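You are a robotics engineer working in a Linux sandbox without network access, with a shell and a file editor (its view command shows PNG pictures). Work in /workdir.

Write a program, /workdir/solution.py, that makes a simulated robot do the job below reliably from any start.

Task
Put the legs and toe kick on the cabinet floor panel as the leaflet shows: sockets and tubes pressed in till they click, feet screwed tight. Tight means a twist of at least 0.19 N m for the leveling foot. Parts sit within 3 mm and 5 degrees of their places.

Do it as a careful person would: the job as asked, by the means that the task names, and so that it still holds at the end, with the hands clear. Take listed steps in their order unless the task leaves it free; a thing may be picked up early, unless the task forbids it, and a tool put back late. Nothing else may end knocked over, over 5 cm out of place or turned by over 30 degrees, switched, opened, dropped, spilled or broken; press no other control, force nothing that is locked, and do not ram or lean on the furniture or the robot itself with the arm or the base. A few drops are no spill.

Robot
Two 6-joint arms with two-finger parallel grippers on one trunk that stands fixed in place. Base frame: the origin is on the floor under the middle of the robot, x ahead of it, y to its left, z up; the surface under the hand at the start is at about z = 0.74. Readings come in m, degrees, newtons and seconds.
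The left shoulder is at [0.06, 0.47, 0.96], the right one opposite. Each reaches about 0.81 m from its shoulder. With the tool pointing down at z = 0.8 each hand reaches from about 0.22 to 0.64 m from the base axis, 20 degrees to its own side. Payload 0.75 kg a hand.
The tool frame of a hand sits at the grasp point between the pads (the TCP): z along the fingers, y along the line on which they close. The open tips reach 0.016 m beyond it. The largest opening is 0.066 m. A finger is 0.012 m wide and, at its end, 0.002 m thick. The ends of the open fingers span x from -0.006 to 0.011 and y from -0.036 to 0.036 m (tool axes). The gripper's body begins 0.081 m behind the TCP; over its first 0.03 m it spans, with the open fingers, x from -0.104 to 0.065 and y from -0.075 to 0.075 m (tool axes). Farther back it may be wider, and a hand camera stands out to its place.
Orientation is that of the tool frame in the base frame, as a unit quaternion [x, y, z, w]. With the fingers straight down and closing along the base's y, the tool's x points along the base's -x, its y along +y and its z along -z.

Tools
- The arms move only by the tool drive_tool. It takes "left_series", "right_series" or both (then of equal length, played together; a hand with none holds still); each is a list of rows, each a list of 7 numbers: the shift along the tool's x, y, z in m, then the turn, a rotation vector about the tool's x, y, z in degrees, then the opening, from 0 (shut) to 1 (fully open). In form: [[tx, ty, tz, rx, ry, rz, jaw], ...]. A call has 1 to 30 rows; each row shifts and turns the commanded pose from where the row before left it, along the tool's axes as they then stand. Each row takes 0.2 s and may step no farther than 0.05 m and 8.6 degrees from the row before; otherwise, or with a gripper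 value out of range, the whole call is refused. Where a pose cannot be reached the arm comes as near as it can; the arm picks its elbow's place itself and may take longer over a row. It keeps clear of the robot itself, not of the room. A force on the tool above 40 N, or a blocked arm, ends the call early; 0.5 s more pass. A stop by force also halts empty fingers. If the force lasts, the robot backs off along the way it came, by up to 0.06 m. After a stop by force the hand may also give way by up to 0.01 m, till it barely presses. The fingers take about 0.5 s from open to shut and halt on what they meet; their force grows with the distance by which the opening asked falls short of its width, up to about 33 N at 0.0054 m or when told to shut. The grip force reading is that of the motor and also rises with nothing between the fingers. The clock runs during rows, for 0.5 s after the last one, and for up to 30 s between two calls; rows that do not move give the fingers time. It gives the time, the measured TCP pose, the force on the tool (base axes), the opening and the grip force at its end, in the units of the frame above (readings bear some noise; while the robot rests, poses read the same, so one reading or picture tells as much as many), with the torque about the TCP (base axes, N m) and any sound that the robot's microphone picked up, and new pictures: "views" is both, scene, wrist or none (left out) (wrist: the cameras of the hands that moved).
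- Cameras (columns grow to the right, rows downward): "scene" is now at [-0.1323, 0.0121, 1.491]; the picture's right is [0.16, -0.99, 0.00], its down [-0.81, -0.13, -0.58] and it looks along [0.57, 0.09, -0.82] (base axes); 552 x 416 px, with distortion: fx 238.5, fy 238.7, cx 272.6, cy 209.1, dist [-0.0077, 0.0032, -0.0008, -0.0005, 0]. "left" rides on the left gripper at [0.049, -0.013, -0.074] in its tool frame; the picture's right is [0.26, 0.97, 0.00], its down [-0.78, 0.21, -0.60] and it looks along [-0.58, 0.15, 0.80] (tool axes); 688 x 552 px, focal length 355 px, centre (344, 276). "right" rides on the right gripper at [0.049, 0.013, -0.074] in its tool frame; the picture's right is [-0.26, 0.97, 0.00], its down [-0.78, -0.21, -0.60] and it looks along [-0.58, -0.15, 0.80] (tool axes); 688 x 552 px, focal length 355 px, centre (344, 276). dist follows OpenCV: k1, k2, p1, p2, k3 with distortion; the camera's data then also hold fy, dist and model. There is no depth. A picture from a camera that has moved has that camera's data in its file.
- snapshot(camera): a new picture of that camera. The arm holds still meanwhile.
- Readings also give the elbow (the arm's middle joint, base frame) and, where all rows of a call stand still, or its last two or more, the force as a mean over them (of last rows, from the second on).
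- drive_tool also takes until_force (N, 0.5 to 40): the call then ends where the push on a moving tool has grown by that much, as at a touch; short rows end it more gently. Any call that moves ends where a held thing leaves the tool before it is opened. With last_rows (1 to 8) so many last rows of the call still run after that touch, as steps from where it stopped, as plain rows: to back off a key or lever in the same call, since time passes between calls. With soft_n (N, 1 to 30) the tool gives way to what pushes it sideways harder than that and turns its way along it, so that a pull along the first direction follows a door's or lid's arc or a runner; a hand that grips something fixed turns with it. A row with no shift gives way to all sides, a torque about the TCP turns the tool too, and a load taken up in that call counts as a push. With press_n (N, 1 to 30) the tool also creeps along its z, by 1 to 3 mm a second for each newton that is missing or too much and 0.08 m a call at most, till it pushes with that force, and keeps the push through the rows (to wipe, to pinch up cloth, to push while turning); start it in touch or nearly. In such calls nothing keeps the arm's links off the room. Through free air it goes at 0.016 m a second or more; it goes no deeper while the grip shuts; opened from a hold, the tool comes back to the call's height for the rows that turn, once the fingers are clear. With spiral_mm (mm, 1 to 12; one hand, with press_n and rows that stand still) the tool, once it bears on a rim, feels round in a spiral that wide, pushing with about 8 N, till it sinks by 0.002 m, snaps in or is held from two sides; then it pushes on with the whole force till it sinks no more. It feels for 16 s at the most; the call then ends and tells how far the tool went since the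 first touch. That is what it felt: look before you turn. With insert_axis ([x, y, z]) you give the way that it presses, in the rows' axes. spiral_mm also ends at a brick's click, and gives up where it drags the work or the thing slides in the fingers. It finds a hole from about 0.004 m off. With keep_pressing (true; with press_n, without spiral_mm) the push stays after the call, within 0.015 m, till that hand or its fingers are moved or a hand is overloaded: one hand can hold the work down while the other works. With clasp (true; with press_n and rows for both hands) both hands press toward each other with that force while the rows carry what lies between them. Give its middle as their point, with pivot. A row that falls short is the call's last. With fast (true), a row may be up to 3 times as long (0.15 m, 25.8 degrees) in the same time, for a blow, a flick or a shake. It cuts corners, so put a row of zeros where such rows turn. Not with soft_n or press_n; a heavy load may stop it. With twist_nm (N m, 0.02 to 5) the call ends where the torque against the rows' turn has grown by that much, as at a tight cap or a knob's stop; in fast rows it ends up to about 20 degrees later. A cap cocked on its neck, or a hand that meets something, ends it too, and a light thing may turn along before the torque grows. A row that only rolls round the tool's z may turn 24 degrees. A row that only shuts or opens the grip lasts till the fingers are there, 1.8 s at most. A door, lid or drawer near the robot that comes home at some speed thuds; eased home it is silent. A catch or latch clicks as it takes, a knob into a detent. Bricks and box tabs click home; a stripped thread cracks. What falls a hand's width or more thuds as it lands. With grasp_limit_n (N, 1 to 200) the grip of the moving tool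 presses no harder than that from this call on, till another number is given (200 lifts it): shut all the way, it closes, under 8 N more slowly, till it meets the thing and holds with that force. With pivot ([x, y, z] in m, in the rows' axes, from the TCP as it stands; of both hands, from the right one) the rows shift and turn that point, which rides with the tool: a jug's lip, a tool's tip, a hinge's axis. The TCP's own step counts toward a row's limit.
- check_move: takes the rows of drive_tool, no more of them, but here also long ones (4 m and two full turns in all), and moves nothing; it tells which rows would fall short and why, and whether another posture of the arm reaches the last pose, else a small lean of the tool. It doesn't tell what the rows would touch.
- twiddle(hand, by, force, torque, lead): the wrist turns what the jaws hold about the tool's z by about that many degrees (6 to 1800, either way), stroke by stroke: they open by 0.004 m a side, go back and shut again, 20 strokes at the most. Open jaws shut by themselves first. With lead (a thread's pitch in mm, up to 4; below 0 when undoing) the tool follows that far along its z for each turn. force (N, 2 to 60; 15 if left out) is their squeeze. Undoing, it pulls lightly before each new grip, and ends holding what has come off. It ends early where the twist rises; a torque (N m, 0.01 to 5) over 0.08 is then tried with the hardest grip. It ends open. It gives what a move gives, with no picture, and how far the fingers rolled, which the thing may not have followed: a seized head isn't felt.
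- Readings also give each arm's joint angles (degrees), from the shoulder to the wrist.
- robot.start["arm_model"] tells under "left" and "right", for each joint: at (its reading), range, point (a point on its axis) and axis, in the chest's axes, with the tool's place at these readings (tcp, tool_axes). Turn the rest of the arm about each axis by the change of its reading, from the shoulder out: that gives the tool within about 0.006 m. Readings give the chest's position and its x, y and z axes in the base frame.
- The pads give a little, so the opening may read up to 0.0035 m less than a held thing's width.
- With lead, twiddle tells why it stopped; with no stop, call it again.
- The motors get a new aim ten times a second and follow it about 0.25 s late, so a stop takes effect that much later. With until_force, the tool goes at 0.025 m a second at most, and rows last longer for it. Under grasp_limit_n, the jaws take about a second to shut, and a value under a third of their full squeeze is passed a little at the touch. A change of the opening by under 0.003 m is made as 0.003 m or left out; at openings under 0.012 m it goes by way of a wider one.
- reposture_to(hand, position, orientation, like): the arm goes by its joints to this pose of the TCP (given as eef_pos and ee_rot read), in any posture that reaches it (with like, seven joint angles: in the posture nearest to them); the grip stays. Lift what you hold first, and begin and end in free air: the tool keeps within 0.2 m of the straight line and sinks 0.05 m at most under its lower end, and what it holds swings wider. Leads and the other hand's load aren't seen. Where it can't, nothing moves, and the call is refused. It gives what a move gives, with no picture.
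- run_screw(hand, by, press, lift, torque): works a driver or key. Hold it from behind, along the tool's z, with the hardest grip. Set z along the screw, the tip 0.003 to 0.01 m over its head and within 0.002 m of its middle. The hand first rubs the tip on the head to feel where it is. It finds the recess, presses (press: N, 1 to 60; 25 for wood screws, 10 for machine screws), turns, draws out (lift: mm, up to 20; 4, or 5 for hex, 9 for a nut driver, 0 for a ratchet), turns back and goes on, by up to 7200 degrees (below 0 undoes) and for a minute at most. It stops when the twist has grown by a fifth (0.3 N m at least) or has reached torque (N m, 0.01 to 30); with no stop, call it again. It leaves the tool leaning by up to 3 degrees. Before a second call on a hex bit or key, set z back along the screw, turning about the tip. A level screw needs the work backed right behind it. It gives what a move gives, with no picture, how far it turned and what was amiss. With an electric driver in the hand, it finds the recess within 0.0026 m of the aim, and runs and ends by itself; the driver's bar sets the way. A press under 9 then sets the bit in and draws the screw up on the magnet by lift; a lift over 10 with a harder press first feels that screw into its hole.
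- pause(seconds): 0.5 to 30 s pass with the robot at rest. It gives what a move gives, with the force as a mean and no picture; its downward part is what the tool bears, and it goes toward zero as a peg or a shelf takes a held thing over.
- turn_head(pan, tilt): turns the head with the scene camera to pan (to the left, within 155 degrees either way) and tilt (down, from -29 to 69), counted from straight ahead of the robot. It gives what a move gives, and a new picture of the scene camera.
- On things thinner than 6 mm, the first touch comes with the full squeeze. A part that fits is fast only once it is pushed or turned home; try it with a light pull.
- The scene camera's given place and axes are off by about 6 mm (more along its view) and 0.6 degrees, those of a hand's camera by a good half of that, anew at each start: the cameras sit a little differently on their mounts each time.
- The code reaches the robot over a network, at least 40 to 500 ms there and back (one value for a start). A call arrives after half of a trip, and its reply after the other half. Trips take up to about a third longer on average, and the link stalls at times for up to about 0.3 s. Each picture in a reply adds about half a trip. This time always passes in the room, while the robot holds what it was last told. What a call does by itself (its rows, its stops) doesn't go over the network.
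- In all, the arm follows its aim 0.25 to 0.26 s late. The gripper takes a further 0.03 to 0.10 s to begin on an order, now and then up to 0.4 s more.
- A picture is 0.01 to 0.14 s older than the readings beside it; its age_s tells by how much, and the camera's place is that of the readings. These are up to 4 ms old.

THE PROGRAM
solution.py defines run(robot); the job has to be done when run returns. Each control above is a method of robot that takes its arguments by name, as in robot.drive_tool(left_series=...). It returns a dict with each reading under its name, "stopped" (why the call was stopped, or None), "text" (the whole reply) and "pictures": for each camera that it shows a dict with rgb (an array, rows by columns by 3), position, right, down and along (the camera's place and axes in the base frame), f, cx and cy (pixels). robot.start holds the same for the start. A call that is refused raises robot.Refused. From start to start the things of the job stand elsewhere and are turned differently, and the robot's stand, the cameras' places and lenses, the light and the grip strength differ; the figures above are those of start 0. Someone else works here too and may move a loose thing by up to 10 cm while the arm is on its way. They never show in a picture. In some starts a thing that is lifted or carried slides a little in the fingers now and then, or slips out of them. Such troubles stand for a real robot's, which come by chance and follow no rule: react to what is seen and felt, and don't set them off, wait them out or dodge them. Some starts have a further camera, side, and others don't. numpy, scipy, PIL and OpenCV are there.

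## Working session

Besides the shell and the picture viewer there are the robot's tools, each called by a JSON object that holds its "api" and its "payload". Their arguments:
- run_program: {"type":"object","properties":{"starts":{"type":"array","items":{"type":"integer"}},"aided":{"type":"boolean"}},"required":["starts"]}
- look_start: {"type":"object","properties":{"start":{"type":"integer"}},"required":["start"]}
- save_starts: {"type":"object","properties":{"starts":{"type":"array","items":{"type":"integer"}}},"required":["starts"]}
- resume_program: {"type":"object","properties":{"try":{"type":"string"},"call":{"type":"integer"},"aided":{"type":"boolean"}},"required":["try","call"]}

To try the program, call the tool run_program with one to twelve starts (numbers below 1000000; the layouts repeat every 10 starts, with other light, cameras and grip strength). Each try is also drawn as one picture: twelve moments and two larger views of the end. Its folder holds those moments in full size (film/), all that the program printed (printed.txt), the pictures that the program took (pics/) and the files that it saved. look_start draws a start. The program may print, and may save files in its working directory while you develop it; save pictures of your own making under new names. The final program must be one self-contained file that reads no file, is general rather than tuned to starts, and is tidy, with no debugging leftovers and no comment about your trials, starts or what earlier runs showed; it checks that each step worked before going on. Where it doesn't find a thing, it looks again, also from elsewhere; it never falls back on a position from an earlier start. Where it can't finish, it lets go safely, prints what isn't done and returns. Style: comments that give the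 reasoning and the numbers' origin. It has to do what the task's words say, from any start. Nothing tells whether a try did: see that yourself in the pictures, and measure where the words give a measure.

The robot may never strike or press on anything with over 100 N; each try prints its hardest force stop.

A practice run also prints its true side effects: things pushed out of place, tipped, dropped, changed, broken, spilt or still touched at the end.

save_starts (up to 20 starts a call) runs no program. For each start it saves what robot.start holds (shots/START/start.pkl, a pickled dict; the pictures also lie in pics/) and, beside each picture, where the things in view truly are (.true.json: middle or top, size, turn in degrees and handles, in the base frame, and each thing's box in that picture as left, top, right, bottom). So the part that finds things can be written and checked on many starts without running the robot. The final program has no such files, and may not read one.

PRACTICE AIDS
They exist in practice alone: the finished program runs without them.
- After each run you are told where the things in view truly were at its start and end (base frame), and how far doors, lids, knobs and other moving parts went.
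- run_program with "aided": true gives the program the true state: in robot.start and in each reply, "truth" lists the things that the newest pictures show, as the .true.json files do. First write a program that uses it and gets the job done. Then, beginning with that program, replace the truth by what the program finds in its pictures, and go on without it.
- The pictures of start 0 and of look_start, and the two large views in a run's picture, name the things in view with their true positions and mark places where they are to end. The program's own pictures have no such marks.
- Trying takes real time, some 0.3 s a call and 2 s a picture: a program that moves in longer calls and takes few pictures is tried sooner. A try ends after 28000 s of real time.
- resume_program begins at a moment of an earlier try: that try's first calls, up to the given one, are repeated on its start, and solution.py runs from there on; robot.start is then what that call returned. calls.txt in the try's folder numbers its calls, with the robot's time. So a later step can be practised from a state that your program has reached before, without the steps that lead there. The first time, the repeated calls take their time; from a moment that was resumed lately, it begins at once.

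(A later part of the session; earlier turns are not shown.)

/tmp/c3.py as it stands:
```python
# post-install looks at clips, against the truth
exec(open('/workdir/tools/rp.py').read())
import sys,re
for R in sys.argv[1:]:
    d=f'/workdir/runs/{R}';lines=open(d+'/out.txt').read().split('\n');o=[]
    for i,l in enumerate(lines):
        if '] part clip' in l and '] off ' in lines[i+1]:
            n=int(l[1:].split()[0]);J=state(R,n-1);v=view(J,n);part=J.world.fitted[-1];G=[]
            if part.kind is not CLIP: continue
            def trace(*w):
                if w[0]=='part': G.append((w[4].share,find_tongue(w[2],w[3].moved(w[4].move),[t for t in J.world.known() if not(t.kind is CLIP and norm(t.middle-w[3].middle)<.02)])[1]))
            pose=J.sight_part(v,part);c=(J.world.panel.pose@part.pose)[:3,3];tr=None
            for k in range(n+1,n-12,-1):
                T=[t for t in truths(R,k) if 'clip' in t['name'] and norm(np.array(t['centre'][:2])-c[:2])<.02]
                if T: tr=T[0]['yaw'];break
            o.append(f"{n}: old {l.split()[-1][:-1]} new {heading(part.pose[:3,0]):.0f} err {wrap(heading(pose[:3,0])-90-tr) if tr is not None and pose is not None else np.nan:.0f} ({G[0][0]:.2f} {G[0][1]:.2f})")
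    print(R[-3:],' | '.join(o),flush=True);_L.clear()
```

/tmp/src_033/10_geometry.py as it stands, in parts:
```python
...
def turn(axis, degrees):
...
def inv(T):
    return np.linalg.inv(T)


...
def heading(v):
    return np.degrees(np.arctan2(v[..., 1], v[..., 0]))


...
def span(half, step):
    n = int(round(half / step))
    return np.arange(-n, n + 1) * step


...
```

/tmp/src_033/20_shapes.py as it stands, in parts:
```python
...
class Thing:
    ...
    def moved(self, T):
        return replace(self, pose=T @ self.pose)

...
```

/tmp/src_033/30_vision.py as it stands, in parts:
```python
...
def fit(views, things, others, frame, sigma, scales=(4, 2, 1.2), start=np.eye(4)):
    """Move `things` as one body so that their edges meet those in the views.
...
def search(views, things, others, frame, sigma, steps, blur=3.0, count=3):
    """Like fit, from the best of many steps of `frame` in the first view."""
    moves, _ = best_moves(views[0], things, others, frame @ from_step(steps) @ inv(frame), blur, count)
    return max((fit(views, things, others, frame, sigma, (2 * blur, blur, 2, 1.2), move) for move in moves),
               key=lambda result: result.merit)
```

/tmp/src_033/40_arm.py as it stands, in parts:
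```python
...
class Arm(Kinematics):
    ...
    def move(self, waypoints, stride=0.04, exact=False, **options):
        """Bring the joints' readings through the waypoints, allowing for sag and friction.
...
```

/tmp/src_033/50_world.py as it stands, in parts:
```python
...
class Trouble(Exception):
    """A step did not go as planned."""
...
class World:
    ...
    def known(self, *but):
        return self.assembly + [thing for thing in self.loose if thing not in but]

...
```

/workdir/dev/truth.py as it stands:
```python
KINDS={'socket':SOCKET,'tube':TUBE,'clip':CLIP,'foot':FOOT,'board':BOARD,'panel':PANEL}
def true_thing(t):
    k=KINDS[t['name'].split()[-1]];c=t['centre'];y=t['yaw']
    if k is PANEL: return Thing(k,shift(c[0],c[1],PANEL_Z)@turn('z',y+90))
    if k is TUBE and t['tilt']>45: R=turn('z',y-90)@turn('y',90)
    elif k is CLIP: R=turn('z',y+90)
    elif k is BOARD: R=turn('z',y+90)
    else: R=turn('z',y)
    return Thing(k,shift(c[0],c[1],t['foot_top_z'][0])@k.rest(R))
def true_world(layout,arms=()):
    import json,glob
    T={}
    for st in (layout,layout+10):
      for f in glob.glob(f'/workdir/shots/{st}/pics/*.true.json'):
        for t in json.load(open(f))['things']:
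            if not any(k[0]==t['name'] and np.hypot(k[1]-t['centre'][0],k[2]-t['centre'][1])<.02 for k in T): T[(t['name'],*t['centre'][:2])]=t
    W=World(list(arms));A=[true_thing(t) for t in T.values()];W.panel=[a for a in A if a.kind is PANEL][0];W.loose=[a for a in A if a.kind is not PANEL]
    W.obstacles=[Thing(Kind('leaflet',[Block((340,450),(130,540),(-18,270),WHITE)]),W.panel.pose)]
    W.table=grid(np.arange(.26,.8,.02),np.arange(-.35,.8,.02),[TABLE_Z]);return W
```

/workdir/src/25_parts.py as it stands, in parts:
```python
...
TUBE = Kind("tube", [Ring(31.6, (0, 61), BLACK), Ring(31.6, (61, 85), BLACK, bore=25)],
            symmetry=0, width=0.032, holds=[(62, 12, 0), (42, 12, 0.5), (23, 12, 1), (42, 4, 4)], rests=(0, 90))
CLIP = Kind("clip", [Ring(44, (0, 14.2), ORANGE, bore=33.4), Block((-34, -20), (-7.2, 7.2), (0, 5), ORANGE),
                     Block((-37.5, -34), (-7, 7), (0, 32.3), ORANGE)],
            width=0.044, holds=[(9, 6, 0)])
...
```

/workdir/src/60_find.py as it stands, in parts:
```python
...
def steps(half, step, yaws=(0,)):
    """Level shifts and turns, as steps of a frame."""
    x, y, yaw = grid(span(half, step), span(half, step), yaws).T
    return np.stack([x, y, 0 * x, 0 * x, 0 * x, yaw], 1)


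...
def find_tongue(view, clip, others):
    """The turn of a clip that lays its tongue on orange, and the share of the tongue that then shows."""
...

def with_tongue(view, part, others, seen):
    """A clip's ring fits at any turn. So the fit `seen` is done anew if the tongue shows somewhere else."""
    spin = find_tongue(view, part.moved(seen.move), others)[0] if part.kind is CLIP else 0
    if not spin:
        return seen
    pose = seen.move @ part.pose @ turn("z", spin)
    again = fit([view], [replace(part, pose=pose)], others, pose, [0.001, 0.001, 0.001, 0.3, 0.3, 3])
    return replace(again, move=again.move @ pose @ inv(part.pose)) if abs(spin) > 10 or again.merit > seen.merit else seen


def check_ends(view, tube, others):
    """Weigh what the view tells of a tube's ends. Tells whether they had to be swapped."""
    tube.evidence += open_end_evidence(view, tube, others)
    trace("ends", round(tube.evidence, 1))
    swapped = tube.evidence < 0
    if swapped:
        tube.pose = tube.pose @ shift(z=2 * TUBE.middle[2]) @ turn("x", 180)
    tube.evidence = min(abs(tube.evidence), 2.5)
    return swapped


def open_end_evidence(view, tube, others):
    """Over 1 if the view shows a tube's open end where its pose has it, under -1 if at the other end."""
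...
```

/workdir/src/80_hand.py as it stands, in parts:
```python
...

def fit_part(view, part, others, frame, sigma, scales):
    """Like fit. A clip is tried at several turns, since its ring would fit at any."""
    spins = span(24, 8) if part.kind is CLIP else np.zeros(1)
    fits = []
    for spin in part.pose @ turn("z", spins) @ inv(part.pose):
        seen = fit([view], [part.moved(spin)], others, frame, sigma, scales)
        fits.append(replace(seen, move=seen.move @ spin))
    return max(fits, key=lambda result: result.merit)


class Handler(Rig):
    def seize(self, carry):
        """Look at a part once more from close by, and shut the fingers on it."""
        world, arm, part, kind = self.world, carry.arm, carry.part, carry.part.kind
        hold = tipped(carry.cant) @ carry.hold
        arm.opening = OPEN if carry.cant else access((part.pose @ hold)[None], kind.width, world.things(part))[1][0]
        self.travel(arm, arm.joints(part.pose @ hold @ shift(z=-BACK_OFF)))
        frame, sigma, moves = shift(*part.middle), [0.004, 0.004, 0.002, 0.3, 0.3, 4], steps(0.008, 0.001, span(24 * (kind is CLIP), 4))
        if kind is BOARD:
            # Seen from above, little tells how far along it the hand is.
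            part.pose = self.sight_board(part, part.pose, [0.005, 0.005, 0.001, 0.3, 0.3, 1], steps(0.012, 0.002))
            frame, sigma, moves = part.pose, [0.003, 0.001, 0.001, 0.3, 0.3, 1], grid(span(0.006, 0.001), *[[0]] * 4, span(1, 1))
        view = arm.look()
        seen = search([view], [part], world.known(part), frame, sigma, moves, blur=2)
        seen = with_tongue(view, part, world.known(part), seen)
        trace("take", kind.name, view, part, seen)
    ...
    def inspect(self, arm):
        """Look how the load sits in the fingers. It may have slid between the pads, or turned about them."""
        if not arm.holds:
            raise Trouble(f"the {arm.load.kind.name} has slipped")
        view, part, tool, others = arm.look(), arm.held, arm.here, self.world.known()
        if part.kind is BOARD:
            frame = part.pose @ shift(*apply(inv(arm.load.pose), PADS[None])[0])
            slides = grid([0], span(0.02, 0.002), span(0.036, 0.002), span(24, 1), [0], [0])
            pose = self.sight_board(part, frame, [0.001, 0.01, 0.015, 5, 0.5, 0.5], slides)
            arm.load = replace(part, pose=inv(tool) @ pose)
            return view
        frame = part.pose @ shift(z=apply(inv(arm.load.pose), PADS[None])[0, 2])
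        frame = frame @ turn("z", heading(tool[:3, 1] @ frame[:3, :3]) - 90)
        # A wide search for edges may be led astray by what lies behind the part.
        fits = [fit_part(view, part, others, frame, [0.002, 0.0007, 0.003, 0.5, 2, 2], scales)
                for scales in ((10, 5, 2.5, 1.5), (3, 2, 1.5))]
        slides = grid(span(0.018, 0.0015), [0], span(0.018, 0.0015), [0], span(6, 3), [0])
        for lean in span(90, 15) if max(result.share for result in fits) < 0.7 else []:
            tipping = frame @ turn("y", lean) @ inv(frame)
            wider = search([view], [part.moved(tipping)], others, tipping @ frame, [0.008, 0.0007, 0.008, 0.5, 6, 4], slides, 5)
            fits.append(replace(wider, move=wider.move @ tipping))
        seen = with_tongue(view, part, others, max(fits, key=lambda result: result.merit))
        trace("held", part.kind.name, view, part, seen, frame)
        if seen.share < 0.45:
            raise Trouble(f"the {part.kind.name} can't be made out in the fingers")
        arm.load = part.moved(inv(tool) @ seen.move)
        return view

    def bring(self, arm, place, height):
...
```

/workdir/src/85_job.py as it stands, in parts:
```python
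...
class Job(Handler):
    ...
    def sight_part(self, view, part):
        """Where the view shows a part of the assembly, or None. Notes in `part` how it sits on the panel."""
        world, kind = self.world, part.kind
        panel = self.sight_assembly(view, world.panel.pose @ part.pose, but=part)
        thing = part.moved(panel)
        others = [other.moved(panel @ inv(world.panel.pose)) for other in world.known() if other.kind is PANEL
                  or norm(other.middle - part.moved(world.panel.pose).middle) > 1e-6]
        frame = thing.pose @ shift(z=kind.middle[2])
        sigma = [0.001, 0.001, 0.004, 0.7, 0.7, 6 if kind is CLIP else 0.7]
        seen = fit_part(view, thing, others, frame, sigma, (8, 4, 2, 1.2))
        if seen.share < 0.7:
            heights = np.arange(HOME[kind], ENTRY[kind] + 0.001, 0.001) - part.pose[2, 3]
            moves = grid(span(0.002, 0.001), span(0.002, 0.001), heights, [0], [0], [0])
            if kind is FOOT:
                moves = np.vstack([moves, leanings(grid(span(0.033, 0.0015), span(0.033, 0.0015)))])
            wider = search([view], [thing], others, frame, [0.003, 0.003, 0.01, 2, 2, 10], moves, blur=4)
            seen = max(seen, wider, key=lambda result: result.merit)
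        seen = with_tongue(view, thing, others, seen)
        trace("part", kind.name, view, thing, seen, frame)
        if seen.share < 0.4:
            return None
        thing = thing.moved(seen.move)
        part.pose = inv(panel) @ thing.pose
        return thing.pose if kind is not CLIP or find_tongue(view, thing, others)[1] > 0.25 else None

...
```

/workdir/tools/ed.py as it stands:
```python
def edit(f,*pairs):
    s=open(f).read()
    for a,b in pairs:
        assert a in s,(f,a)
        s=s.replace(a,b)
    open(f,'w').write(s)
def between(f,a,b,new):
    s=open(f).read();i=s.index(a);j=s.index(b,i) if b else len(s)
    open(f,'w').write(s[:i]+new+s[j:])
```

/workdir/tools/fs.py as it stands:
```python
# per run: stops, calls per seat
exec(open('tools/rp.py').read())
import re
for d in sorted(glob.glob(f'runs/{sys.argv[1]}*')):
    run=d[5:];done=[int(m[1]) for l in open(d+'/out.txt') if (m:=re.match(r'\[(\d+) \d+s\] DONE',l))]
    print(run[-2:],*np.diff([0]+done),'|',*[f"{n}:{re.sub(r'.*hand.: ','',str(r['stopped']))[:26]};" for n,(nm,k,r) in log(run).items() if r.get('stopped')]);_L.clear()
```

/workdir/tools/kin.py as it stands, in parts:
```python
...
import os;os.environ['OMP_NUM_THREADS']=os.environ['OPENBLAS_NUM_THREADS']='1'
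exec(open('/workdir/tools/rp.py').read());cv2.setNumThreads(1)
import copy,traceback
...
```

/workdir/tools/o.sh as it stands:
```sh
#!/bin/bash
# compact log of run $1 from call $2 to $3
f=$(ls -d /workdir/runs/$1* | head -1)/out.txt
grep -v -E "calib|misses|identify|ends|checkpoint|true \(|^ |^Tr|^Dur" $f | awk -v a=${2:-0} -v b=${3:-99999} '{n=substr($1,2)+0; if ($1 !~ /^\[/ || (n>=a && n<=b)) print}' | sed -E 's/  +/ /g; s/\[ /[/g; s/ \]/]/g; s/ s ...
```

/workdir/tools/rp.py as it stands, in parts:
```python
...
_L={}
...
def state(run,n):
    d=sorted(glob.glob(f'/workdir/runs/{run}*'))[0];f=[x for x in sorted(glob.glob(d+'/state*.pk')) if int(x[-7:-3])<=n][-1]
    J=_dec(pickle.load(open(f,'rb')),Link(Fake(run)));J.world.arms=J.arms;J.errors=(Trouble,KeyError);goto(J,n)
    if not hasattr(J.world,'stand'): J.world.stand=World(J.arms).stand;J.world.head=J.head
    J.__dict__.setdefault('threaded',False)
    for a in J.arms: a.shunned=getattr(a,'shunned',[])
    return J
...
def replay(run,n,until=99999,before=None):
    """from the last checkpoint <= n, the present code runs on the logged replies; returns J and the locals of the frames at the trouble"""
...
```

```bash
cd /workdir && cat > /tmp/t1.py <<'E'
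exec(open('/workdir/tools/rp.py').read())
import sys,os,re,io,contextlib
for R in sys.argv[1:]:
    d=f'/workdir/runs/{R}'
    ns=[int(l[1:].split()[0]) for l in open(d+'/out.txt') if re.search(r'\] (take|held) tube',l)]
    cps=sorted(int(x[-7:-3]) for x in glob.glob(d+'/state*.pk'));o={}
    def trace(*w):
        if len(w)>4 and w[1]=='tube' and w[0] in('take','held'):
            tag,name,v,th,f=w[:5];J=JJ[0]
            o[J.link.robot.n]=(tag,open_end_evidence(v,th.moved(f.move),J.world.known(th)))
    for c in sorted({max(c for c in cps if c<n) for n in ns}):
        JJ=[None];last=max(n for n in ns if max(k for k in cps if k<n)==c)
        try:
            with contextlib.redirect_stdout(io.StringIO()): replay(R,c,last,before=lambda J:JJ.__setitem__(0,J))
        except Exception as e: print(R,c,repr(e)[:80])
    print(R[-3:],''.join(('| ' if t=='take' else '')+f'{e:.0f}'+(f'@{n}' if e<-1 else '')+' ' for n,(t,e) in sorted(o.items())),flush=True);_L.clear()
E
(timeout 570 python3 /tmp/t1.py 033_start108 033_start11{0..9} > /tmp/c1.txt 2>&1 & timeout 570 python3 /tmp/t1.py 032_start10{0..7} 032_start109 > /tmp/c2.txt 2>&1; wait); cat /tmp/c1.txt /tmp/c2.txt | cut -c1-220
```

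```text
108 | 3 | 6 6 6 | 3 3 3 | 6 6 6 | 3 3 3 | 3 6 6 | 3 0 1 | 6 6 6 
110 | 6 6 6 | 3 3 3 | 3 6 3 | 4 6 6 | 5 5 5 | 6 6 6 
111 | 4 6 6 | 3 3 3 | 6 6 6 | 6 6 6 | 3 1 3 | 6 6 6 
112 | 6 6 6 | 3 3 3 | 4 4 3 | 3 3 3 | 3 4 4 | 6 6 6 | 3 3 3 | 3 3 5 
113 | 3 3 3 | 6 3 4 | 3 3 1 | 6 4 3 | 3 3 3 | 3 3 2 | 4 6 3 | 3 3 3 | 6 6 6 
114 | 6 6 6 | 3 3 2 | 3 4 5 | 3 3 3 | 6 5 6 | 0 3 3 | 6 6 5 
115 | 6 6 6 | 3 3 3 | 3 6 6 | 6 6 5 | 3 6 4 | 6 6 6 | 3 5 5 
116 | 3 3 3 | 3 5 6 | 3 3 2 | 6 6 6 | 3 3 3 | 5 6 6 | 3 2 3 | 3 3 3 | 3 5 4 
117 | 3 3 3 | 6 4 6 | 3 3 3 | 4 4 6 | 3 3 3 | 6 6 6 | 3 0 3 | 6 6 6 
118 | 0 | 6 6 5 | -3@208 | 3 3 3 | 3 3 1 | 3 5 3 | 3 3 1 | 3 4 5 | 3 3 3 | 6 6 6 
119 | -3@160 | 2 | 6 3 5 | 6 6 4 | 3 4 3 | 6 6 6 | 3 4 3 | 2 1 2 | 3 4 6 
100 | 6 6 6 | 3 3 3 | 3 4 6 | 4 6 6 | 5 5 5 | 6 6 6 
101 | 3 6 6 | 3 3 1 | 4 6 5 | 6 6 5 | 3 4 5 | 6 6 6 
102 | 6 6 6 | 3 3 2 | 3 4 5 | 3 3 3 | 3 6 3 | 6 6 6 | 0 | 6 6 6 | 3 6 5 
103 | 3 3 3 | 4 6 3 | 3 3 3 | 3 5 4 | 3 3 3 | 3 3 3 | 3 4 4 | 1 3 3 | 3 6 6 
104 | 6 6 6 | 3 3 0 | 5 6 6 | 3 0 3 | 6 6 6 | 3 3 3 | 6 6 6 
105 | 6 6 6 | 3 3 3 | 3 5 4 | 6 6 6 | 3 6 6 | 6 6 6 | 3 5 3 
106 | 3 3 1 | 3 4 6 | 3 1 2 | 6 6 6 | -3@228 | 3 3 0 | 4 5 4 | 3 3 3 | 6 6 6 
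107 | 0 | 3 6 6 | 4 6 6 | 3 3 3 | 4 5 4 | 3 3 3 | 6 6 6 | 3 1 3 | 4 6 6 
109 | -4@164 | 5 | 6 6 6 | 6 6 6 | 6 6 6 | 4 6 5 | 5 3 5 | 0 1 3 | 6 | 3 3 2 | 5 6 6 
```

```bash
cd /workdir && cat > /tmp/e.py <<'E'
exec(open('/workdir/tools/ed.py').read())
edit('src/80_hand.py',('''        arm.load = part.moved(inv(tool) @ seen.move)
        return view
''','''        part = part.moved(seen.move)
        swapped = part.kind is TUBE and check_ends(view, part, others)
        arm.load = part.moved(inv(tool))
        if swapped:
            raise Trouble("the tube is held the wrong way round")
        return view
'''))
E
python3 /tmp/e.py; python3 tools/odd.py 033 2>&1 | cut -c1-200 | head -40; python3 tools/fs.py 033 | cut -c1-200 | head; for r in 110 113 117; do tools/o.sh 033_start$r | grep -B4 -A0 "TROUBLE" | cut -c1-130; done
```

```text
108 358held-clip 0.64 1mm 24d; 360held-clip 0.96 0mm 8d; 367held-clip 0.77 0mm 8d; 373part-clip 0.5 1mm 24d; 375take-clip 0.62 0mm 7d; 383held-clip 0.73 1mm 25d; 392held-clip 0.54 0mm 1d
110 
111 1388held-board 0.94 5mm 1d
112 266take-tube 0.93 8mm 0d
113 
114 276take-tube 0.84 7mm 0d
115 385take-clip 0.78 4mm 24d
116 385held-clip 0.91 0mm 24d; 387held-clip 0.88 0mm 8d; 395held-clip 0.78 1mm 26d
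117 
118 60take-socket 0.05 8mm 1d
119 176take-foot 0.9 7mm 0d
08 88 25 23 25 50 38 37 41 23 48 236 189 157 209 154 | 516:the held thing left the to;
10 90 23 24 24 41 39 22 38 23 24 178 172 167 136 36 |
11 79 25 23 24 26 39 23 39 23 23 321 266 254 198 46 | 736:the held thing left the to; 989:the held thing left the to;
12 78 23 20 25 23 40 40 55 21 25 421 143 238 162 33 |
13 80 21 35 23 39 39 53 38 22 24 165 147 165 163 47 |
14 79 24 22 42 25 41 40 39 23 24 160 177 152 159 35 |
15 97 25 37 24 43 38 37 38 23 48 347 161 139 184 43 | 130:the held thing left the to;
16 145 24 20 22 37 37 37 52 27 23 475 143 229 190 34 | 574:the held thing left the to; 1138:the held thing left the to;
17 87 35 22 45 38 40 36 39 23 21 404 146 175 155 59 | 482:the held thing left the to;
18 90 20 22 22 51 58 37 38 22 46 224 145 190 154 60 | 495:the held thing left the to;
[54 153s] == the socket at the rear right left 1.0 True 0.0 tilts 0.0 0.0
[56 162s] take socket 0.87 n 205 [-2.5 -1.5 1.1 0.1 0. 0.]
[58 166s] at grasp [0.2 -1.5 -0.1 0.3 0.3 0.2] [-4.5 -2. 2.]
[59 168s] gripped 0.0 [-2.7 -1.5 1.4]
[59 168s] TROUBLE the fingers missed the socket
[101 214s] == the socket at the front right left 1.0 True 0.0 tilts 0.0 0.0
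[103 217s] take socket 0.87 n 177 [-1.5 0.6 0.5 0. -0. -0.1]
[106 223s] at grasp [-0.2 -0.3 0.3 -0.1 0.1 -0.2] [-2. -0.1 -3.]
[107 224s] gripped 0.0 [-1.2 1.1 -3.3]
[107 224s] TROUBLE the fingers missed the socket
[87 220s] == the socket at the rear left left 1.0 True 0.0 tilts 0.0 0.0
[89 225s] take socket 0.84 n 165 [1.1 -0.3 -1. -0. -0. -0.1]
[91 230s] at grasp [-0.1 -0.1 -0.1 -0.1 -0.1 -0.1] [-0.5 0.7 1.7]
[92 231s] gripped 0.0 [-1.1 -1. 2.3]
[92 231s] TROUBLE the fingers missed the socket
```

```bash
cd /workdir && grep -n "fit_part" src/*.py && cat > /tmp/e.py <<'E'
exec(open('/workdir/tools/ed.py').read())
between('src/80_hand.py','def fit_part','class Handler','')
edit('src/80_hand.py',('fit_part(view, part, others, frame,','fit([view], [part], others, frame,'),('steps(0.008, 0.001, span(24 * (kind is CLIP), 4))','steps(0.008, 0.001)'))
edit('src/85_job.py',('fit_part(view, thing, others, frame,','fit([view], [thing], others, frame,'))
E
python3 /tmp/e.py; cat > /tmp/t2.py <<'E'
exec(open('/workdir/tools/rp.py').read())
import sys,os,re,io,contextlib
for R in sys.argv[1:]:
    d=f'/workdir/runs/{R}'
    ns=[int(l[1:].split()[0]) for l in open(d+'/out.txt') if re.search(r'\] (take|held|part) clip',l)]
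    cps=sorted(int(x[-7:-3]) for x in glob.glob(d+'/state*.pk'));o={}
    def trace(*w):
        if len(w)>4 and w[1]=='clip' and w[0] in('take','held','part'):
            tag,name,v,th,f=w[:5];J=JJ[0]
            o[J.link.robot.n]=(tag,heading((inv(th.pose)@f.move@th.pose)[:3,0]),f.share)
    for c in sorted({max(c for c in cps if c<n) for n in ns}):
        JJ=[None];last=max(n for n in ns if max(k for k in cps if k<n)==c)
        try:
            with contextlib.redirect_stdout(io.StringIO()): replay(R,c,last,before=lambda J:JJ.__setitem__(0,J))
        except Exception as e: print(R,c,repr(e)[:80])
    print(R[-3:],''.join(dict(take='| ',part='p').get(t,'')+f'{e:.0f}'+(f'({s:.2f}@{n})' if s<.62 else '')+' ' for n,(t,e,s) in sorted(o.items())),flush=True);_L.clear()
E
(timeout 570 python3 /tmp/t2.py 033_start108 033_start11{0..9} > /tmp/c1.txt 2>&1 & (timeout 570 python3 /tmp/t2.py 032_start10{0..7} 032_start109;  python3 /tmp/c3.py 033_start108 033_start11{0,5,8} 032_start10{0,5,9}) > /tmp/c2.txt 2>&1; wait); cat /tmp/c1.txt /tmp/c2.txt | cut -c1-220
```

```text
src/80_hand.py:11:def fit_part(view, part, others, frame, sigma, scales):
src/80_hand.py:104:        fits = [fit_part(view, part, others, frame, [0.002, 0.0007, 0.003, 0.5, 2, 2], scales)
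src/85_job.py:78:        seen = fit_part(view, thing, others, frame, sigma, (8, 4, 2, 1.2))
108 | -1 -1 0 -1 | -94 | -82 p-1 p-53 p-0 p0 
110 | -2 2 1 -1 | 1 -0 -0 -1 p-0 p-0 
111 | 2 -0 0 0 | -1 2 0 0 p-0 p-5 p1 
112 | -0 1 -0 -0 | -1 1 0 0 p0 p0 
113 | 1 1 -0 0 | -1 -1 0 -0 p3 
114 | -1 0 -5 -0 | 1 0 -0 0 p3 p0 
115 | 1 -0 -0 0(0.61@356) | -1(0.58@364) -4 -0 1 | 24 1 -0 -0 p24 p0 
116 | 0 -1 -5 | 0 0 0 -0 p-0 p-0 
117 | 0 -0 -0 0 | 0 -0 0 -0 p30 p0 
118 | -1 -3 0 -0 | 0 -0 -0 0 | -1 -2 -0 -0 p-1 p0 p0 p-0 
119 | 1 -0 -0 -0 | 1 0 0 0 p0 p1 
100 | -1 -1 0 -0 | 1 -0 0 -0 p-0 p-0 
101 | 0 -0 0 0 | -0 0 0 0 p0 p-3 
102 | 0 2 -0 -0 | -1 0 0 -0 p-1 p0 
103 | 1 | 0 -1 0 -0 p-1 p0 
104 | -1 -0 -0 0 | -0 1 -0 -0 p0 p0 
105 | 1 -1 -0 -2(0.58@341) | 2(0.56@349) -4 -0 | -1 -7 0 -0 p-4 
106 | -1 -1 -0 -0 | 0 0 0 -0 p0 p0 
107 | 0 0 0 -0 | -1 -1 -0 -0 p2 
109 | 0 0 -8 -0 | 1 1 -0 0 p0 p0 p1 p0 p1 p0 
108 350: old 1.2 new 1 err 0 (0.72 0.82) | 373: old 24.1 new -57 err 1 (0.74 0.92) | 398: old 0.8 new -51 err 1 (0.76 1.00)
110 324: old 1.6 new 2 err 1 (0.72 0.76) | 348: old 0.2 new 0 err 1 (0.76 0.46)
115 362: old -3.9 new -4 err 1 (0.68 1.00) | 383: old -24.6 new 1 err 1 (0.62 0.80) | 410: old 0.1 new 0 err -0 (0.80 0.93)
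118 360: old  new 1 err 0 (0.75 0.82) | 381: old -4.5 new -4 err -0 (0.75 0.72) | 406: old -0.1 new -0 err -0 (0.82 1.00)
100 333: old  new 1 err 1 (0.75 0.81) | 355: old -0.1 new -0 err 1 (0.86 0.47)
105 347: old 1.5 new 2 err 1 (0.66 1.00) | 383: old 0.2 new 0 err 0 (0.85 0.91)
109 372: old -1.1 new -1 err 1 (0.89 0.94) | 394: old 0.3 new 0 err 0 (0.70 1.00)
```

```bash
cd /workdir && for r in 033_start114 032_start109 032_start105 033_start116 033_start115; do echo -n "$r "; grep -E "(take|held) clip" runs/$r/out.txt | sed -E 's/ *\]$//' | awk '{printf "%s:%d ", substr($1,2), $NF}'; echo; done; cat > /tmp/e.py <<'E'
exec(open('/workdir/tools/ed.py').read())
between('src/60_find.py','def with_tongue','def check_ends','''def with_tongue(view, part, others, seen):
    """A clip's ring fits at any turn. So the fit `seen` is done anew if the tongue shows somewhere else."""
    spin, share = find_tongue(view, part.moved(seen.move), others) if part.kind is CLIP else (0, 0)
    # A stub that peeps out from behind a finger tells the turn only roughly.
    if abs(spin) < (2 if share > 0.4 else 18):
        return seen
    pose = seen.move @ part.pose @ turn("z", spin)
    again = fit([view], [replace(part, pose=pose)], others, pose, [0.001, 0.001, 0.001, 0.3, 0.3, 3])
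    return replace(again, move=again.move @ pose @ inv(part.pose)) if abs(spin) > 10 or again.merit > seen.merit else seen


''')
E
python3 /tmp/e.py; (timeout 570 python3 /tmp/t2.py 033_start108 033_start11{4,5,6,8} > /tmp/c1.txt 2>&1 & (timeout 570 python3 /tmp/t2.py 032_start10{5,9} ) > /tmp/c2.txt 2>&1; wait); cat /tmp/c1.txt /tmp/c2.txt | cut -c1-220
```

```text
033_start114 314:0 320:0 322:-4 329:0 337:0 342:0 344:0 353:0 
032_start109 353:0 358:0 360:-8 366:0 374:0 379:0 381:0 388:0 
032_start105 327:0 333:-1 335:0 341:-1 349:1 355:-4 358:0 364:0 369:-6 371:0 377:0 
033_start116 376:0 382:-1 385:-24 387:-8 395:26 403:0 408:0 410:0 418:0 
033_start115 341:0 346:0 348:0 356:5 364:-1 369:-3 371:0 377:0 385:23 394:0 396:0 404:0 
108 | -1 -1 0 -1 | -94 | -82 p-1 p-53 p-0 p0 
114 | -1 0 -5 -0 | 1 0 -0 0 p3 p0 
115 | 1 -0 -0 0(0.61@356) | -1(0.58@364) -4 -0 1 | 24 1 -0 -0 p24 p0 
116 | 0 -1 -5 | 0 0 0 -0 p-0 p-0 
118 | -1 -3 0 -0 | 0 -0 -0 0 | -1 -2 -0 -0 p-1 p0 p0 p-0 
105 | 1 -1 -0 -2(0.58@341) | 2(0.56@349) -4 -0 | -1 -7 0 -0 p-4 
109 | 0 0 -8 -0 | 1 1 -0 0 p0 p0 p1 p0 p1 p0 
```

```bash
cd /workdir; python3 tools/build.py /tmp/final.py; cat src/00_head.py; cat src/40_arm.py; awk 'length>130' /tmp/final.py | wc -l; grep -n -i -E "trace|checkpoint|trial|start [0-9]|run [0-9]|debug|TODO" /tmp/final.py
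```

```text
unused var edges eye
2525 lines; longest 133 ; over 130: 3
"""Fit the legs and the toe kick to a cabinet's floor panel, in the leaflet's order.

The leaflet: press four sockets into the panel and a tube into each till they
click, slip a clip over each front tube, screw a foot into each tube, and lower
the toe kick so that its pockets take the clips' tongues.

Every thing is modelled as a few blocks and rings, and is found by fitting the
model's edges to pictures. The panel's hole pattern also serves to calibrate the
arms, whose readings are off by degrees. Each part is looked at before it is
taken, in the fingers, and in its seat; a step that has not worked is planned
anew from a fresh look at the table.
"""


# ---------------------------------------------------------------------------
# Moving an arm
# ---------------------------------------------------------------------------

OPEN = 0.066
TIP = 0.016             # the fingertips' reach beyond the TCP
BACK_OFF = 0.06         # a hand looks at a part from this far before it takes it
PAD_X = 0.003           # the middle of the pads along the tool's x
# A finger's sections in the tool's frame, from pictures: z, least and most x, thickness (mm).
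FINGER = np.array([(16, -1, 7, 2), (0, -6, 13, 7), (-30, -16, 23, 19), (-48, -21, 31, 22),
                   (-62, -21, 27, 25), (-81, -16, 20, 28)]) * MM

# The servos, fitted to their commands, readings and forces. Friction keeps a joint
# PLAY degrees short of its command, and LOADED_PLAY more at a full lever, where it
# also sinks by SAG. It pushes with STIFFNESS N m for each degree that it is held back.
PLAY = np.array([0.17, 0.1, 0.22, 0.1, 0.08, 0.25])
LOADED_PLAY = np.array([0, 0.4, 0.2, 0, 0.05, 0])
SAG = np.array([0, 0.75, 0.45, 0.5, 0.55, 0])
STIFFNESS = np.array([1.0, 3.8, 3.7, 0.75, 1.4, 0.47])

# How well one picture of the panel fixes the camera (m, degrees).
SIGHTING_SPREAD = np.array([0.0004] * 3 + [0.07] * 3)


def finger_corners(gap, sections=FINGER):
    """Indexed by finger, section and corner."""
    return np.array([[[(x, side * (gap / 2 + y), z) for x in (low, high) for y in (0, thickness)]
                      for z, low, high, thickness in sections] for side in (-1, 1)])


class Link:
    """The robot, with its newest readings and what it has heard."""

    def __init__(self, robot):
        self.robot = robot
        self.readings = dict(robot.start)
        self.heard = ""

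    def call(self, control, **arguments):
        reply = getattr(self.robot, control)(**arguments)
        self.readings.update(reply)
        self.heard += f" {reply.get('heard', '')}"
        return reply


class Arm(Kinematics):
    def __init__(self, side, link):
        super().__init__(side, link.readings)
        self.link = link
        self.opening = OPEN
        self.shunned = []       # postures in which the present step has gone wrong
        self.load = None        # the held thing, posed in the tool's frame
        self.rebase(self.read_pose(link.readings))

    def rebase(self, aim):
        self.aim = aim              # the commanded pose, as the robot reckons it
        self.play = np.zeros(6)     # where each joint stands within its friction band
        self.checks = 0             # free moves that have confirmed the aim since

    def band(self, q):
        return PLAY + LOADED_PLAY * np.abs(self.levers(q))

    def qualms(self, q):
        """A cost for postures like the shunned ones, so that a step is tried anew in another way."""
        return sum(4 * np.exp(-(norm(np.nan_to_num(q - other)) / 25) ** 2) for other in self.shunned)

    def confirm_aim(self):
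        """After a stop or a press the robot's aim is known only roughly; in free air the readings tell it."""
        self.checks += 1
        q = self.q
        told = self.links(q - SAG * self.levers(q) + self.play)[2]
        self.aim = self.aim @ from_step(to_step(inv(self.aim) @ told) * max(1 / self.checks, 0.25))

    @property
    def here(self):
        return self.tool_at(self.link.readings)

    @property
    def q(self):
        q = self.solve(self.read_pose(self.link.readings))
        return q if np.isfinite(q).all() else self.read_joints(self.link.readings)

    @property
    def gap(self):
        return self.link.readings[self.side + "_finger_gap"]

    @property
    def force(self):
        return np.array(self.link.readings[self.side + "_ft_force"])

    @property
    def holds(self):
        """The pads give, so the gap reads up to 3.5 mm under the load's width."""
        return self.load is not None and -0.006 < self.gap - self.load.kind.width < 0.003

    @property
    def held(self):
        return self.load.moved(self.here)

    def command(self, joints, rest=1, **options):
        """Play a series of commanded joint angles. Returns why it stopped early, or None."""
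        aims = np.concatenate([[self.aim], self.links(np.reshape(joints, (-1, 6)))[2]])
        aims = np.concatenate([aims, np.repeat(aims[-1:], rest, 0)])
        commanded = self.solve(aims)
        for change, band in zip(np.nan_to_num(np.diff(commanded, axis=0)), np.nan_to_num(self.band(commanded[1:]))):
            self.play = np.clip(self.play + change, -band, band)
        rows = [[*map(float, step), self.opening / OPEN] for step in np.round(to_step(inv(aims[:-1]) @ aims[1:]), 7) + 0.0]
        for first in range(0, len(rows), 30):
            reply = self.link.call("drive_tool", **{self.side + "_series": rows[first:first + 30]}, **options)
            stopped = reply["stopped"] or next((reply[key] for key in reply if "out of reach" in key), None)
            if stopped or "press_n" in options:
                self.rebase(self.read_pose(reply))
                return stopped
        self.aim = aims[-1]
        return None

    def subdivide(self, corners, stride):
        """Straight lines in the joints' space, cut into rows of at most `stride` m and 8.3 degrees.

        The force is reckoned from the motors, so speeding up reads as a push, the more so
        with the elbow stretched. Rows are therefore shorter there, and at the start."""
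        path, shares, way = [], np.linspace(0, 1, 41), 0.0
        for a, b in zip(corners[:-1], corners[1:]):
            q = a + shares[:, None] * (b - a)
            poses = self.links(q)[2]
            steps = to_step(inv(poses[:-1]) @ poses[1:])
            ways = way + np.cumsum(norm(steps[:, :3]))
            longest = np.minimum(np.clip(0.0009 * (q[1:, 2] - 15), 0.012, 0.04), np.minimum(0.012 + 0.6 * ways, stride))
            bends = np.abs(np.diff(q[:, 2])) / np.maximum(0.15 * (q[1:, 2] - 11), 1)
            rows = np.cumsum([0, *np.max([norm(steps[:, :3]) / longest, norm(steps[:, 3:]) / 8.3, bends], 0) + 1e-9])
            path += list(a + np.interp(np.linspace(0, rows[-1], int(rows[-1]) + 2)[1:], rows, shares)[:, None] * (b - a))
            way = ways[-1]

    def _commanded(self):
        joints = self.solve(self.aim)
        return joints if np.isfinite(joints).all() else self.q

    def move(self, waypoints, stride=0.04, exact=False, **options):
        """Bring the joints' readings through the waypoints, allowing for sag and friction.

        With `exact`, the present difference from the servo model is carried along."""
        corners = np.array([self.q, *waypoints])
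        start = self._commanded()
        offset = (start - self.q + SAG * self.levers(self.q) - self.play) * exact
        commands, play = [start], self.play
        for a, b in zip(corners[:-1], corners[1:]):
            # A joint is left alone if its move would shift the tool by under 0.4 mm.
            play = np.where(np.abs(b - a) > [0.04, 0.04, 0.06, 0.15, 0.1, 0.3], np.sign(b - a) * self.band(b), play)
            # The friction band is crossed first, so that all joints set off together.
            commands += [q + offset - SAG * self.levers(q) + play for q in (a, b)[len(commands) > 1 or not exact:]]
        return self.command(self.subdivide(np.array(commands), stride), **options)

    def follow(self, poses, stride=0.012, **options):
        """Take the tool through poses that begin where it is."""
        path = self.joints(poses)
        if not np.all(self.slack(path) > -8):
            return "out of reach"
        return self.move(path[1:] - path[0] + self.q, stride, **options)

    def slide(self, T, stride=0.012, **options):
        """Move the tool in a straight line to T."""
        here = self.here
        step = to_step(inv(here) @ T)
        shares = np.linspace(0, 1, int(max(norm(step[:3]) / 0.03, norm(step[3:]) / 10)) + 2)
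        return self.follow(here @ from_step(shares[:, None] * step), stride, **options)

    def back_off(self, distance=BACK_OFF):
        """Draw back along the fingers, as far as the arm reaches."""
        poses = self.here @ shift(z=-np.linspace(0, distance, 7))
        reached = np.cumprod(self.slack(self.joints(poses)) > -7).sum()
        return self.slide(poses[max(reached, 3) - 1], 0.02)

    def roll(self, degrees, **options):
        """Turn the last joint alone; such rows may be 24 degrees long."""
        count = int(abs(degrees) / 23.5) + 1
        return self.command(np.linspace(0, 1, count + 1)[1:, None] * [0, 0, 0, 0, 0, degrees] + self._commanded(), **options)

    def settle(self, T, tolerance=0.0008, tries=3):
        """Slide to T, and correct until the readings agree."""
        for _ in range(tries):
            stopped = self.slide(T, exact=True)
            miss = to_step(inv(T) @ self.here)
            if stopped or (norm(miss[:3]) < tolerance and norm(miss[3:]) < 0.6):
                return stopped
        return None

    def descend(self, T, tolerance=0.0009):
        """Come down to within 3 mm over T, exactly in line with it.

        The joints keep moving one way, so their friction stays the same and the corrections hold."""
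        for _ in range(6):
            for height in (0.016, 0.009, 0.004, 0.001):
                stopped = self.slide(shift(z=height) @ T, exact=True, rest=2)
                miss = (self.here - T)[:3, 3]
                if stopped or miss[2] < 0.003:
                    break
            stopped = stopped or self.push(0 * UP)
            trace("descend", mm(inv(at(T)) @ at(self.here)), self.force)
            miss = (self.here - T)[:3, 3]
            if stopped or (norm(miss[:2]) < tolerance and miss[2] > -0.004):
                break
            tolerance *= 1.3
        return stopped

    def push(self, forces, rest=2):
        """Lean on what the tool touches with a force (base axes), or with a series of them.

        Sending the tool straight on would push sideways as well, because the
        arm is stiffer in some directions than in others."""
        q = self.q
        bends = np.atleast_2d(forces) @ self.jacobian(q)[:3] / STIFFNESS
        targets = q - SAG * self.levers(q) + bends + np.clip(bends, -self.band(q), self.band(q))
        return self.command([*self.subdivide(np.array([self._commanded(), targets[0]]), 0.006), *targets[1:]], rest=rest)

    def grip(self, opening, rest=2, **options):
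        self.opening = min(opening, OPEN)
        return self.command([], rest=rest, **options)

    def look(self):
        picture = self.link.call("snapshot", camera=self.side)["pictures"][self.side]
        view = View(picture, self.here @ self.camera())
        hidden = view.hidden.astype(np.uint8)
        for finger in view.project(apply(self.here, finger_corners(self.gap)[:, :-1])):
            for pair in zip(finger[:-1], finger[1:]):
                cv2.fillConvexPoly(hidden, cv2.convexHull(np.concatenate(pair).clip(-9999, 9999).astype(np.int32)), 1)
        view.hidden = cv2.dilate(hidden, np.ones((9, 9))) > 0
        return view

    def calibrate(self, sightings):
        """Fit the errors to pairs of a reply and the camera's true pose."""
        q = np.array([self.read_joints(reply) for reply, _ in sightings])
        fine = at(np.array([self.read_pose(reply) for reply, _ in sightings])) @ inv(at(self.links(q)[2]))
        truth = inv(np.array([pose for _, pose in sightings]))

        def residuals(x):
            self.errors = x * self.SPREAD
            misses = to_step(truth @ fine @ self.tool(q) @ self.camera()) / SIGHTING_SPREAD
            return np.concatenate([misses.ravel() / np.sqrt(1 + (misses.ravel() / 4) ** 2) ** 0.5, x])

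        self.errors = least_squares(residuals, self.errors / self.SPREAD, method="lm").x * self.SPREAD
3
```

```bash
cd /workdir && awk 'length>128 {print NR": "$0}' /tmp/final.py; grep -n "def edges" -A3 src/20_shapes.py; cat src/50_world.py
```

```text
968:             options = arm.solve(shift(*(lift * UP + np.outer(drawn_in + lift * np.array([0, 0.1, 0.25, 0.5, 0.8]), inward)).T) @ T)
1255:         here, there = (profile[np.abs(heights - height) < 3].max() / np.percentile(profile[counts > 5], 75) for height in (61, 24))
1558:     return [(places[index] @ turn("z", yaw), costs[index]) for index in sorted(best, key=costs.item)[:count] for yaw in (0, 180)]
1798:             frame, sigma, moves = part.pose, [0.003, 0.001, 0.001, 0.3, 0.3, 1], grid(span(0.006, 0.001), *[[0]] * 4, span(1, 1))
1844:         seen = fit([view], world.assembly, others + [board], world.panel.pose, [0.003, 0.003, 0.001, 0.1, 0.1, 0.5], (3, 2, 1.2))
1955:         for spot in sorted([np.array([*base[:2], TABLE_Z]), *free_spots(world, world.things())], key=lambda spot: norm(spot - base)):
27:    def edges(self, eye, step):
28-        """Points on the edges, and the edges' directions there."""
29-        for axis in range(3):
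30-            n = int((self.high - self.low)[axis] / step)
--
71:    def edges(self, eye, step):
72-        for radius in filter(None, (self.radius, self.bore)):
73-            a = np.linspace(0, 2 * np.pi, max(8, int(2 * np.pi * radius / step)), endpoint=False)
74-            out = np.stack([np.cos(a), np.sin(a), 0 * a], 1)


# ---------------------------------------------------------------------------
# What stands where, and ways between the things
# ---------------------------------------------------------------------------

AMPLE = 0.016           # more room than this is as good as any


class Trouble(Exception):
    """A step did not go as planned."""


@lru_cache
def hand_points(gap):
    """Points on a hand (tool's frame), and the room that each needs."""
    z = np.array([16, 11, 5, -2, -10, -20, -30, -40, -50, -65]) * MM
    sections = np.stack([np.interp(-z, -FINGER[:, 0], column) for column in FINGER.T], 1)
    corners = finger_corners(gap, sections)
    fingers = np.concatenate([corners, (corners[:, :, :2] + corners[:, :, 2:]) / 2], 2).reshape(-1, 3)
    rail = grid([-22, 0, 22], span(75, 25), [-81, -111])
    camera = grid([42, 63], [-25, 0, 25], [-72, -98])
    bracket = grid([-102, -78, -52], [-27, 0, 27], [-83, -108, -133])
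    body = np.concatenate([rail, camera, bracket]) * MM
    wrist = np.outer([-0.135, -0.165, -0.2], UP)
    return (np.concatenate([fingers, body, wrist]),
            np.concatenate([0.001 + 0.05 * (TIP - fingers[:, 2]), [0.008] * len(body), [0.055] * len(wrist)]))


def clearance(points, radii, things):
    """The least room between each set of balls and the things, up to AMPLE."""
    flat, radii = points.reshape(-1, 3), np.broadcast_to(radii, points.shape[:-1]).ravel()
    room = np.full(len(flat), AMPLE)
    lows, highs = np.ascontiguousarray(flat.T) - (radii + AMPLE), np.ascontiguousarray(flat.T) + (radii + AMPLE)
    least, most = lows.min(1), highs.max(1)
    for thing in things:
        corners = apply(thing.pose, thing.kind.corners)
        low, high = corners.min(0), corners.max(0)
        if np.all(least < high) and np.all(most > low):
            near = np.nonzero(np.all((lows < high[:, None]) & (highs > low[:, None]), 0))[0]
            local = apply(inv(thing.pose), flat[near])
            for solid in thing.kind.bulk:
                room[near] = np.minimum(room[near], solid.distance(local) - radii[near])
    return room.reshape(points.shape[:-1]).min(-1)


def hand_room(T, gap, things):
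    """The least spare room round a hand at each of the poses T."""
    points, needs = hand_points(round(gap, 3))
    return clearance(apply(T, points), needs, things)


def table_room(T, gap):
    points, needs = hand_points(round(gap, 3))
    return (T[..., 2, :3] @ points.T - needs).min(-1) + T[..., 2, 3] - TABLE_Z


HAND_BULK = Kind("hand", [Block((-104, 65), (-75, 75), (-240, -70), BLACK), Block((-21, 31), (-55, 55), (-70, 16), BLACK)])
FOREARM_BULK = Kind("forearm", [Ring(110, (-50, 300), BLACK)])


def bulk(arm):
    """An arm as a thing that is in the way of the other one, or of the head's view."""
    return [Thing(HAND_BULK, arm.here), Thing(FOREARM_BULK, arm.links(arm.q)[0])]


class World:
    def __init__(self, arms):
        self.arms = arms
        # The robot keeps its hands this far from its stand and its shoulders (check_move shows it).
        self.stand = Thing(Kind("stand", [Block((-300, 185), (-800, 800), (600, 845), BLACK)] + [
            Ring(180, (600, arm.shoulder[2] / MM + 70), BLACK, centre=arm.shoulder[:2] / MM) for arm in arms]), np.eye(4))
        self.panel = None
        self.fitted = []        # parts in their places, posed in the panel's frame
        self.loose = []
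        self.obstacles = []     # anything else that stands on the table
        self.top = None         # the cells of the map that are table top
        self.head = None        # the head camera's pose, corrected by the panel
        self.table = None       # those where a part can safely be set down

    @property
    def assembly(self):
        return [self.panel] + [part.moved(self.panel.pose) for part in self.fitted]

    def inset(self, points):
        """How far points lie inside the panel's edge, seen from above."""
        return np.min((0.13, 0.19) - np.abs((points - self.panel.pose[:3, 3]) @ self.panel.pose[:3, :2]), -1)

    def lying(self, kind):
        return [thing for thing in self.loose if thing.kind is kind]

    def known(self, *but):
        return self.assembly + [thing for thing in self.loose if thing not in but]

    def things(self, *but):
        return self.known(*but) + self.obstacles + [self.stand]

    def room(self, arm, q):
        """The least spare room round the arm and its load in each of the postures q."""
        things, T = self.things(), arm.tool(q)
        for other in self.arms:
            if other is not arm:
                things += bulk(other) + ([other.held] if other.load else [])
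        elbow, wrist, _ = arm.links(q)
        forearm = np.linspace(elbow[..., :3, 3], wrist[..., :3, 3], 7, axis=-2)
        gap = arm.load.kind.width if arm.load else arm.opening
        rooms = [hand_room(T, gap, things), table_room(T, gap), clearance(forearm, 0.045, things)]
        if arm.load:
            points = apply(T @ arm.load.pose, arm.load.kind.outline)
            rooms += [clearance(points, 0, things), points[..., 2].min(-1) - TABLE_Z]
        return np.min(rooms, 0)

    def margin(self, arm, corners):
        """The least room along straight lines through these postures. Near its ends a way may be as tight as they are."""
        path = np.array([corners[0], *arm.subdivide(np.array(corners), 0.012)])
        way = np.cumsum([0, *norm(np.diff(arm.links(path)[2][:, :3, 3], axis=0))])
        room, slack = self.room(arm, path), arm.slack(path)
        room = np.where(slack > min(slack[0], slack[-1], 3) - 2, room, -1)
        return room[room < np.minimum(room[0] + 0.15 * way, room[-1] + 0.15 * (way[-1] - way)) - 0.002].min(initial=AMPLE)

    def path(self, arm, goal):
        """Waypoints to the posture `goal`: the lowest arch that clears everything, or else a detour; or None."""
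        def raised(q, lift, drawn_in=0.0):
            T = arm.links(q)[2]
            inward = unit((arm.shoulder - T[:3, 3]) * [1, 1, 0])
            options = arm.solve(shift(*(lift * UP + np.outer(drawn_in + lift * np.array([0, 0.1, 0.25, 0.5, 0.8]), inward)).T) @ T)
            return next((option for option in options if arm.slack(option) > min(arm.slack(q), 3) - 1), q)

        def exits(q):
            """Postures in the open, scattered above q, to which the straight way is free."""
            x, y, z, roll = np.random.default_rng(0).uniform([-0.25, -0.2, 0.02, -60], [0.05, 0.2, 0.3, 60], (100, 4)).T
            options = arm.solve(shift(x, y, z) @ arm.links(q)[2] @ turn("z", roll))
            return [option for option in options[arm.slack(options) > 3]
                    if self.room(arm, option[None])[0] > 0.015 and self.margin(arm, [q, option]) > max(widest, 0.004)]

        def ways():
            for drawn_in in (0, 0.04):
                for lifts in sorted(grid(*[[0, 0.03, 0.06, 0.1, 0.15, 0.22]] * 2), key=lambda pair: pair.sum() + pair.max()):
                    yield [raised(q, lift, drawn_in) for q, lift in zip((arm.q, goal), lifts) if lift]
            # A long load may have to be drawn in, or turned before or after the swing.
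            for lift, drawn_in, swing, roll in grid([0.12, 0.2], [0, 0.07, 0.14], [0.5, 0, 1], [0.5, 0, 1]):
                between = arm.q + np.array([swing] * 5 + [roll]) * (goal - arm.q)
                yield [raised(arm.q, lift), raised(between, lift, drawn_in), raised(goal, lift)]
            if widest < 0.008:
                yield from sorted(product(exits(arm.q), exits(goal)), key=lambda pair: norm(pair[1] - pair[0]))[:150]

        widest, best = 0.002, None
        for corners in ways():
            margin = self.margin(arm, [arm.q, *corners, goal])
            # The arm cuts corners by about a centimetre, unless it halts at them.
            if margin > 0.015:
                return [*corners, goal]
            if margin > widest:
                widest, best = margin, [q for q in corners for _ in range(3)] + [goal]
        return best
```

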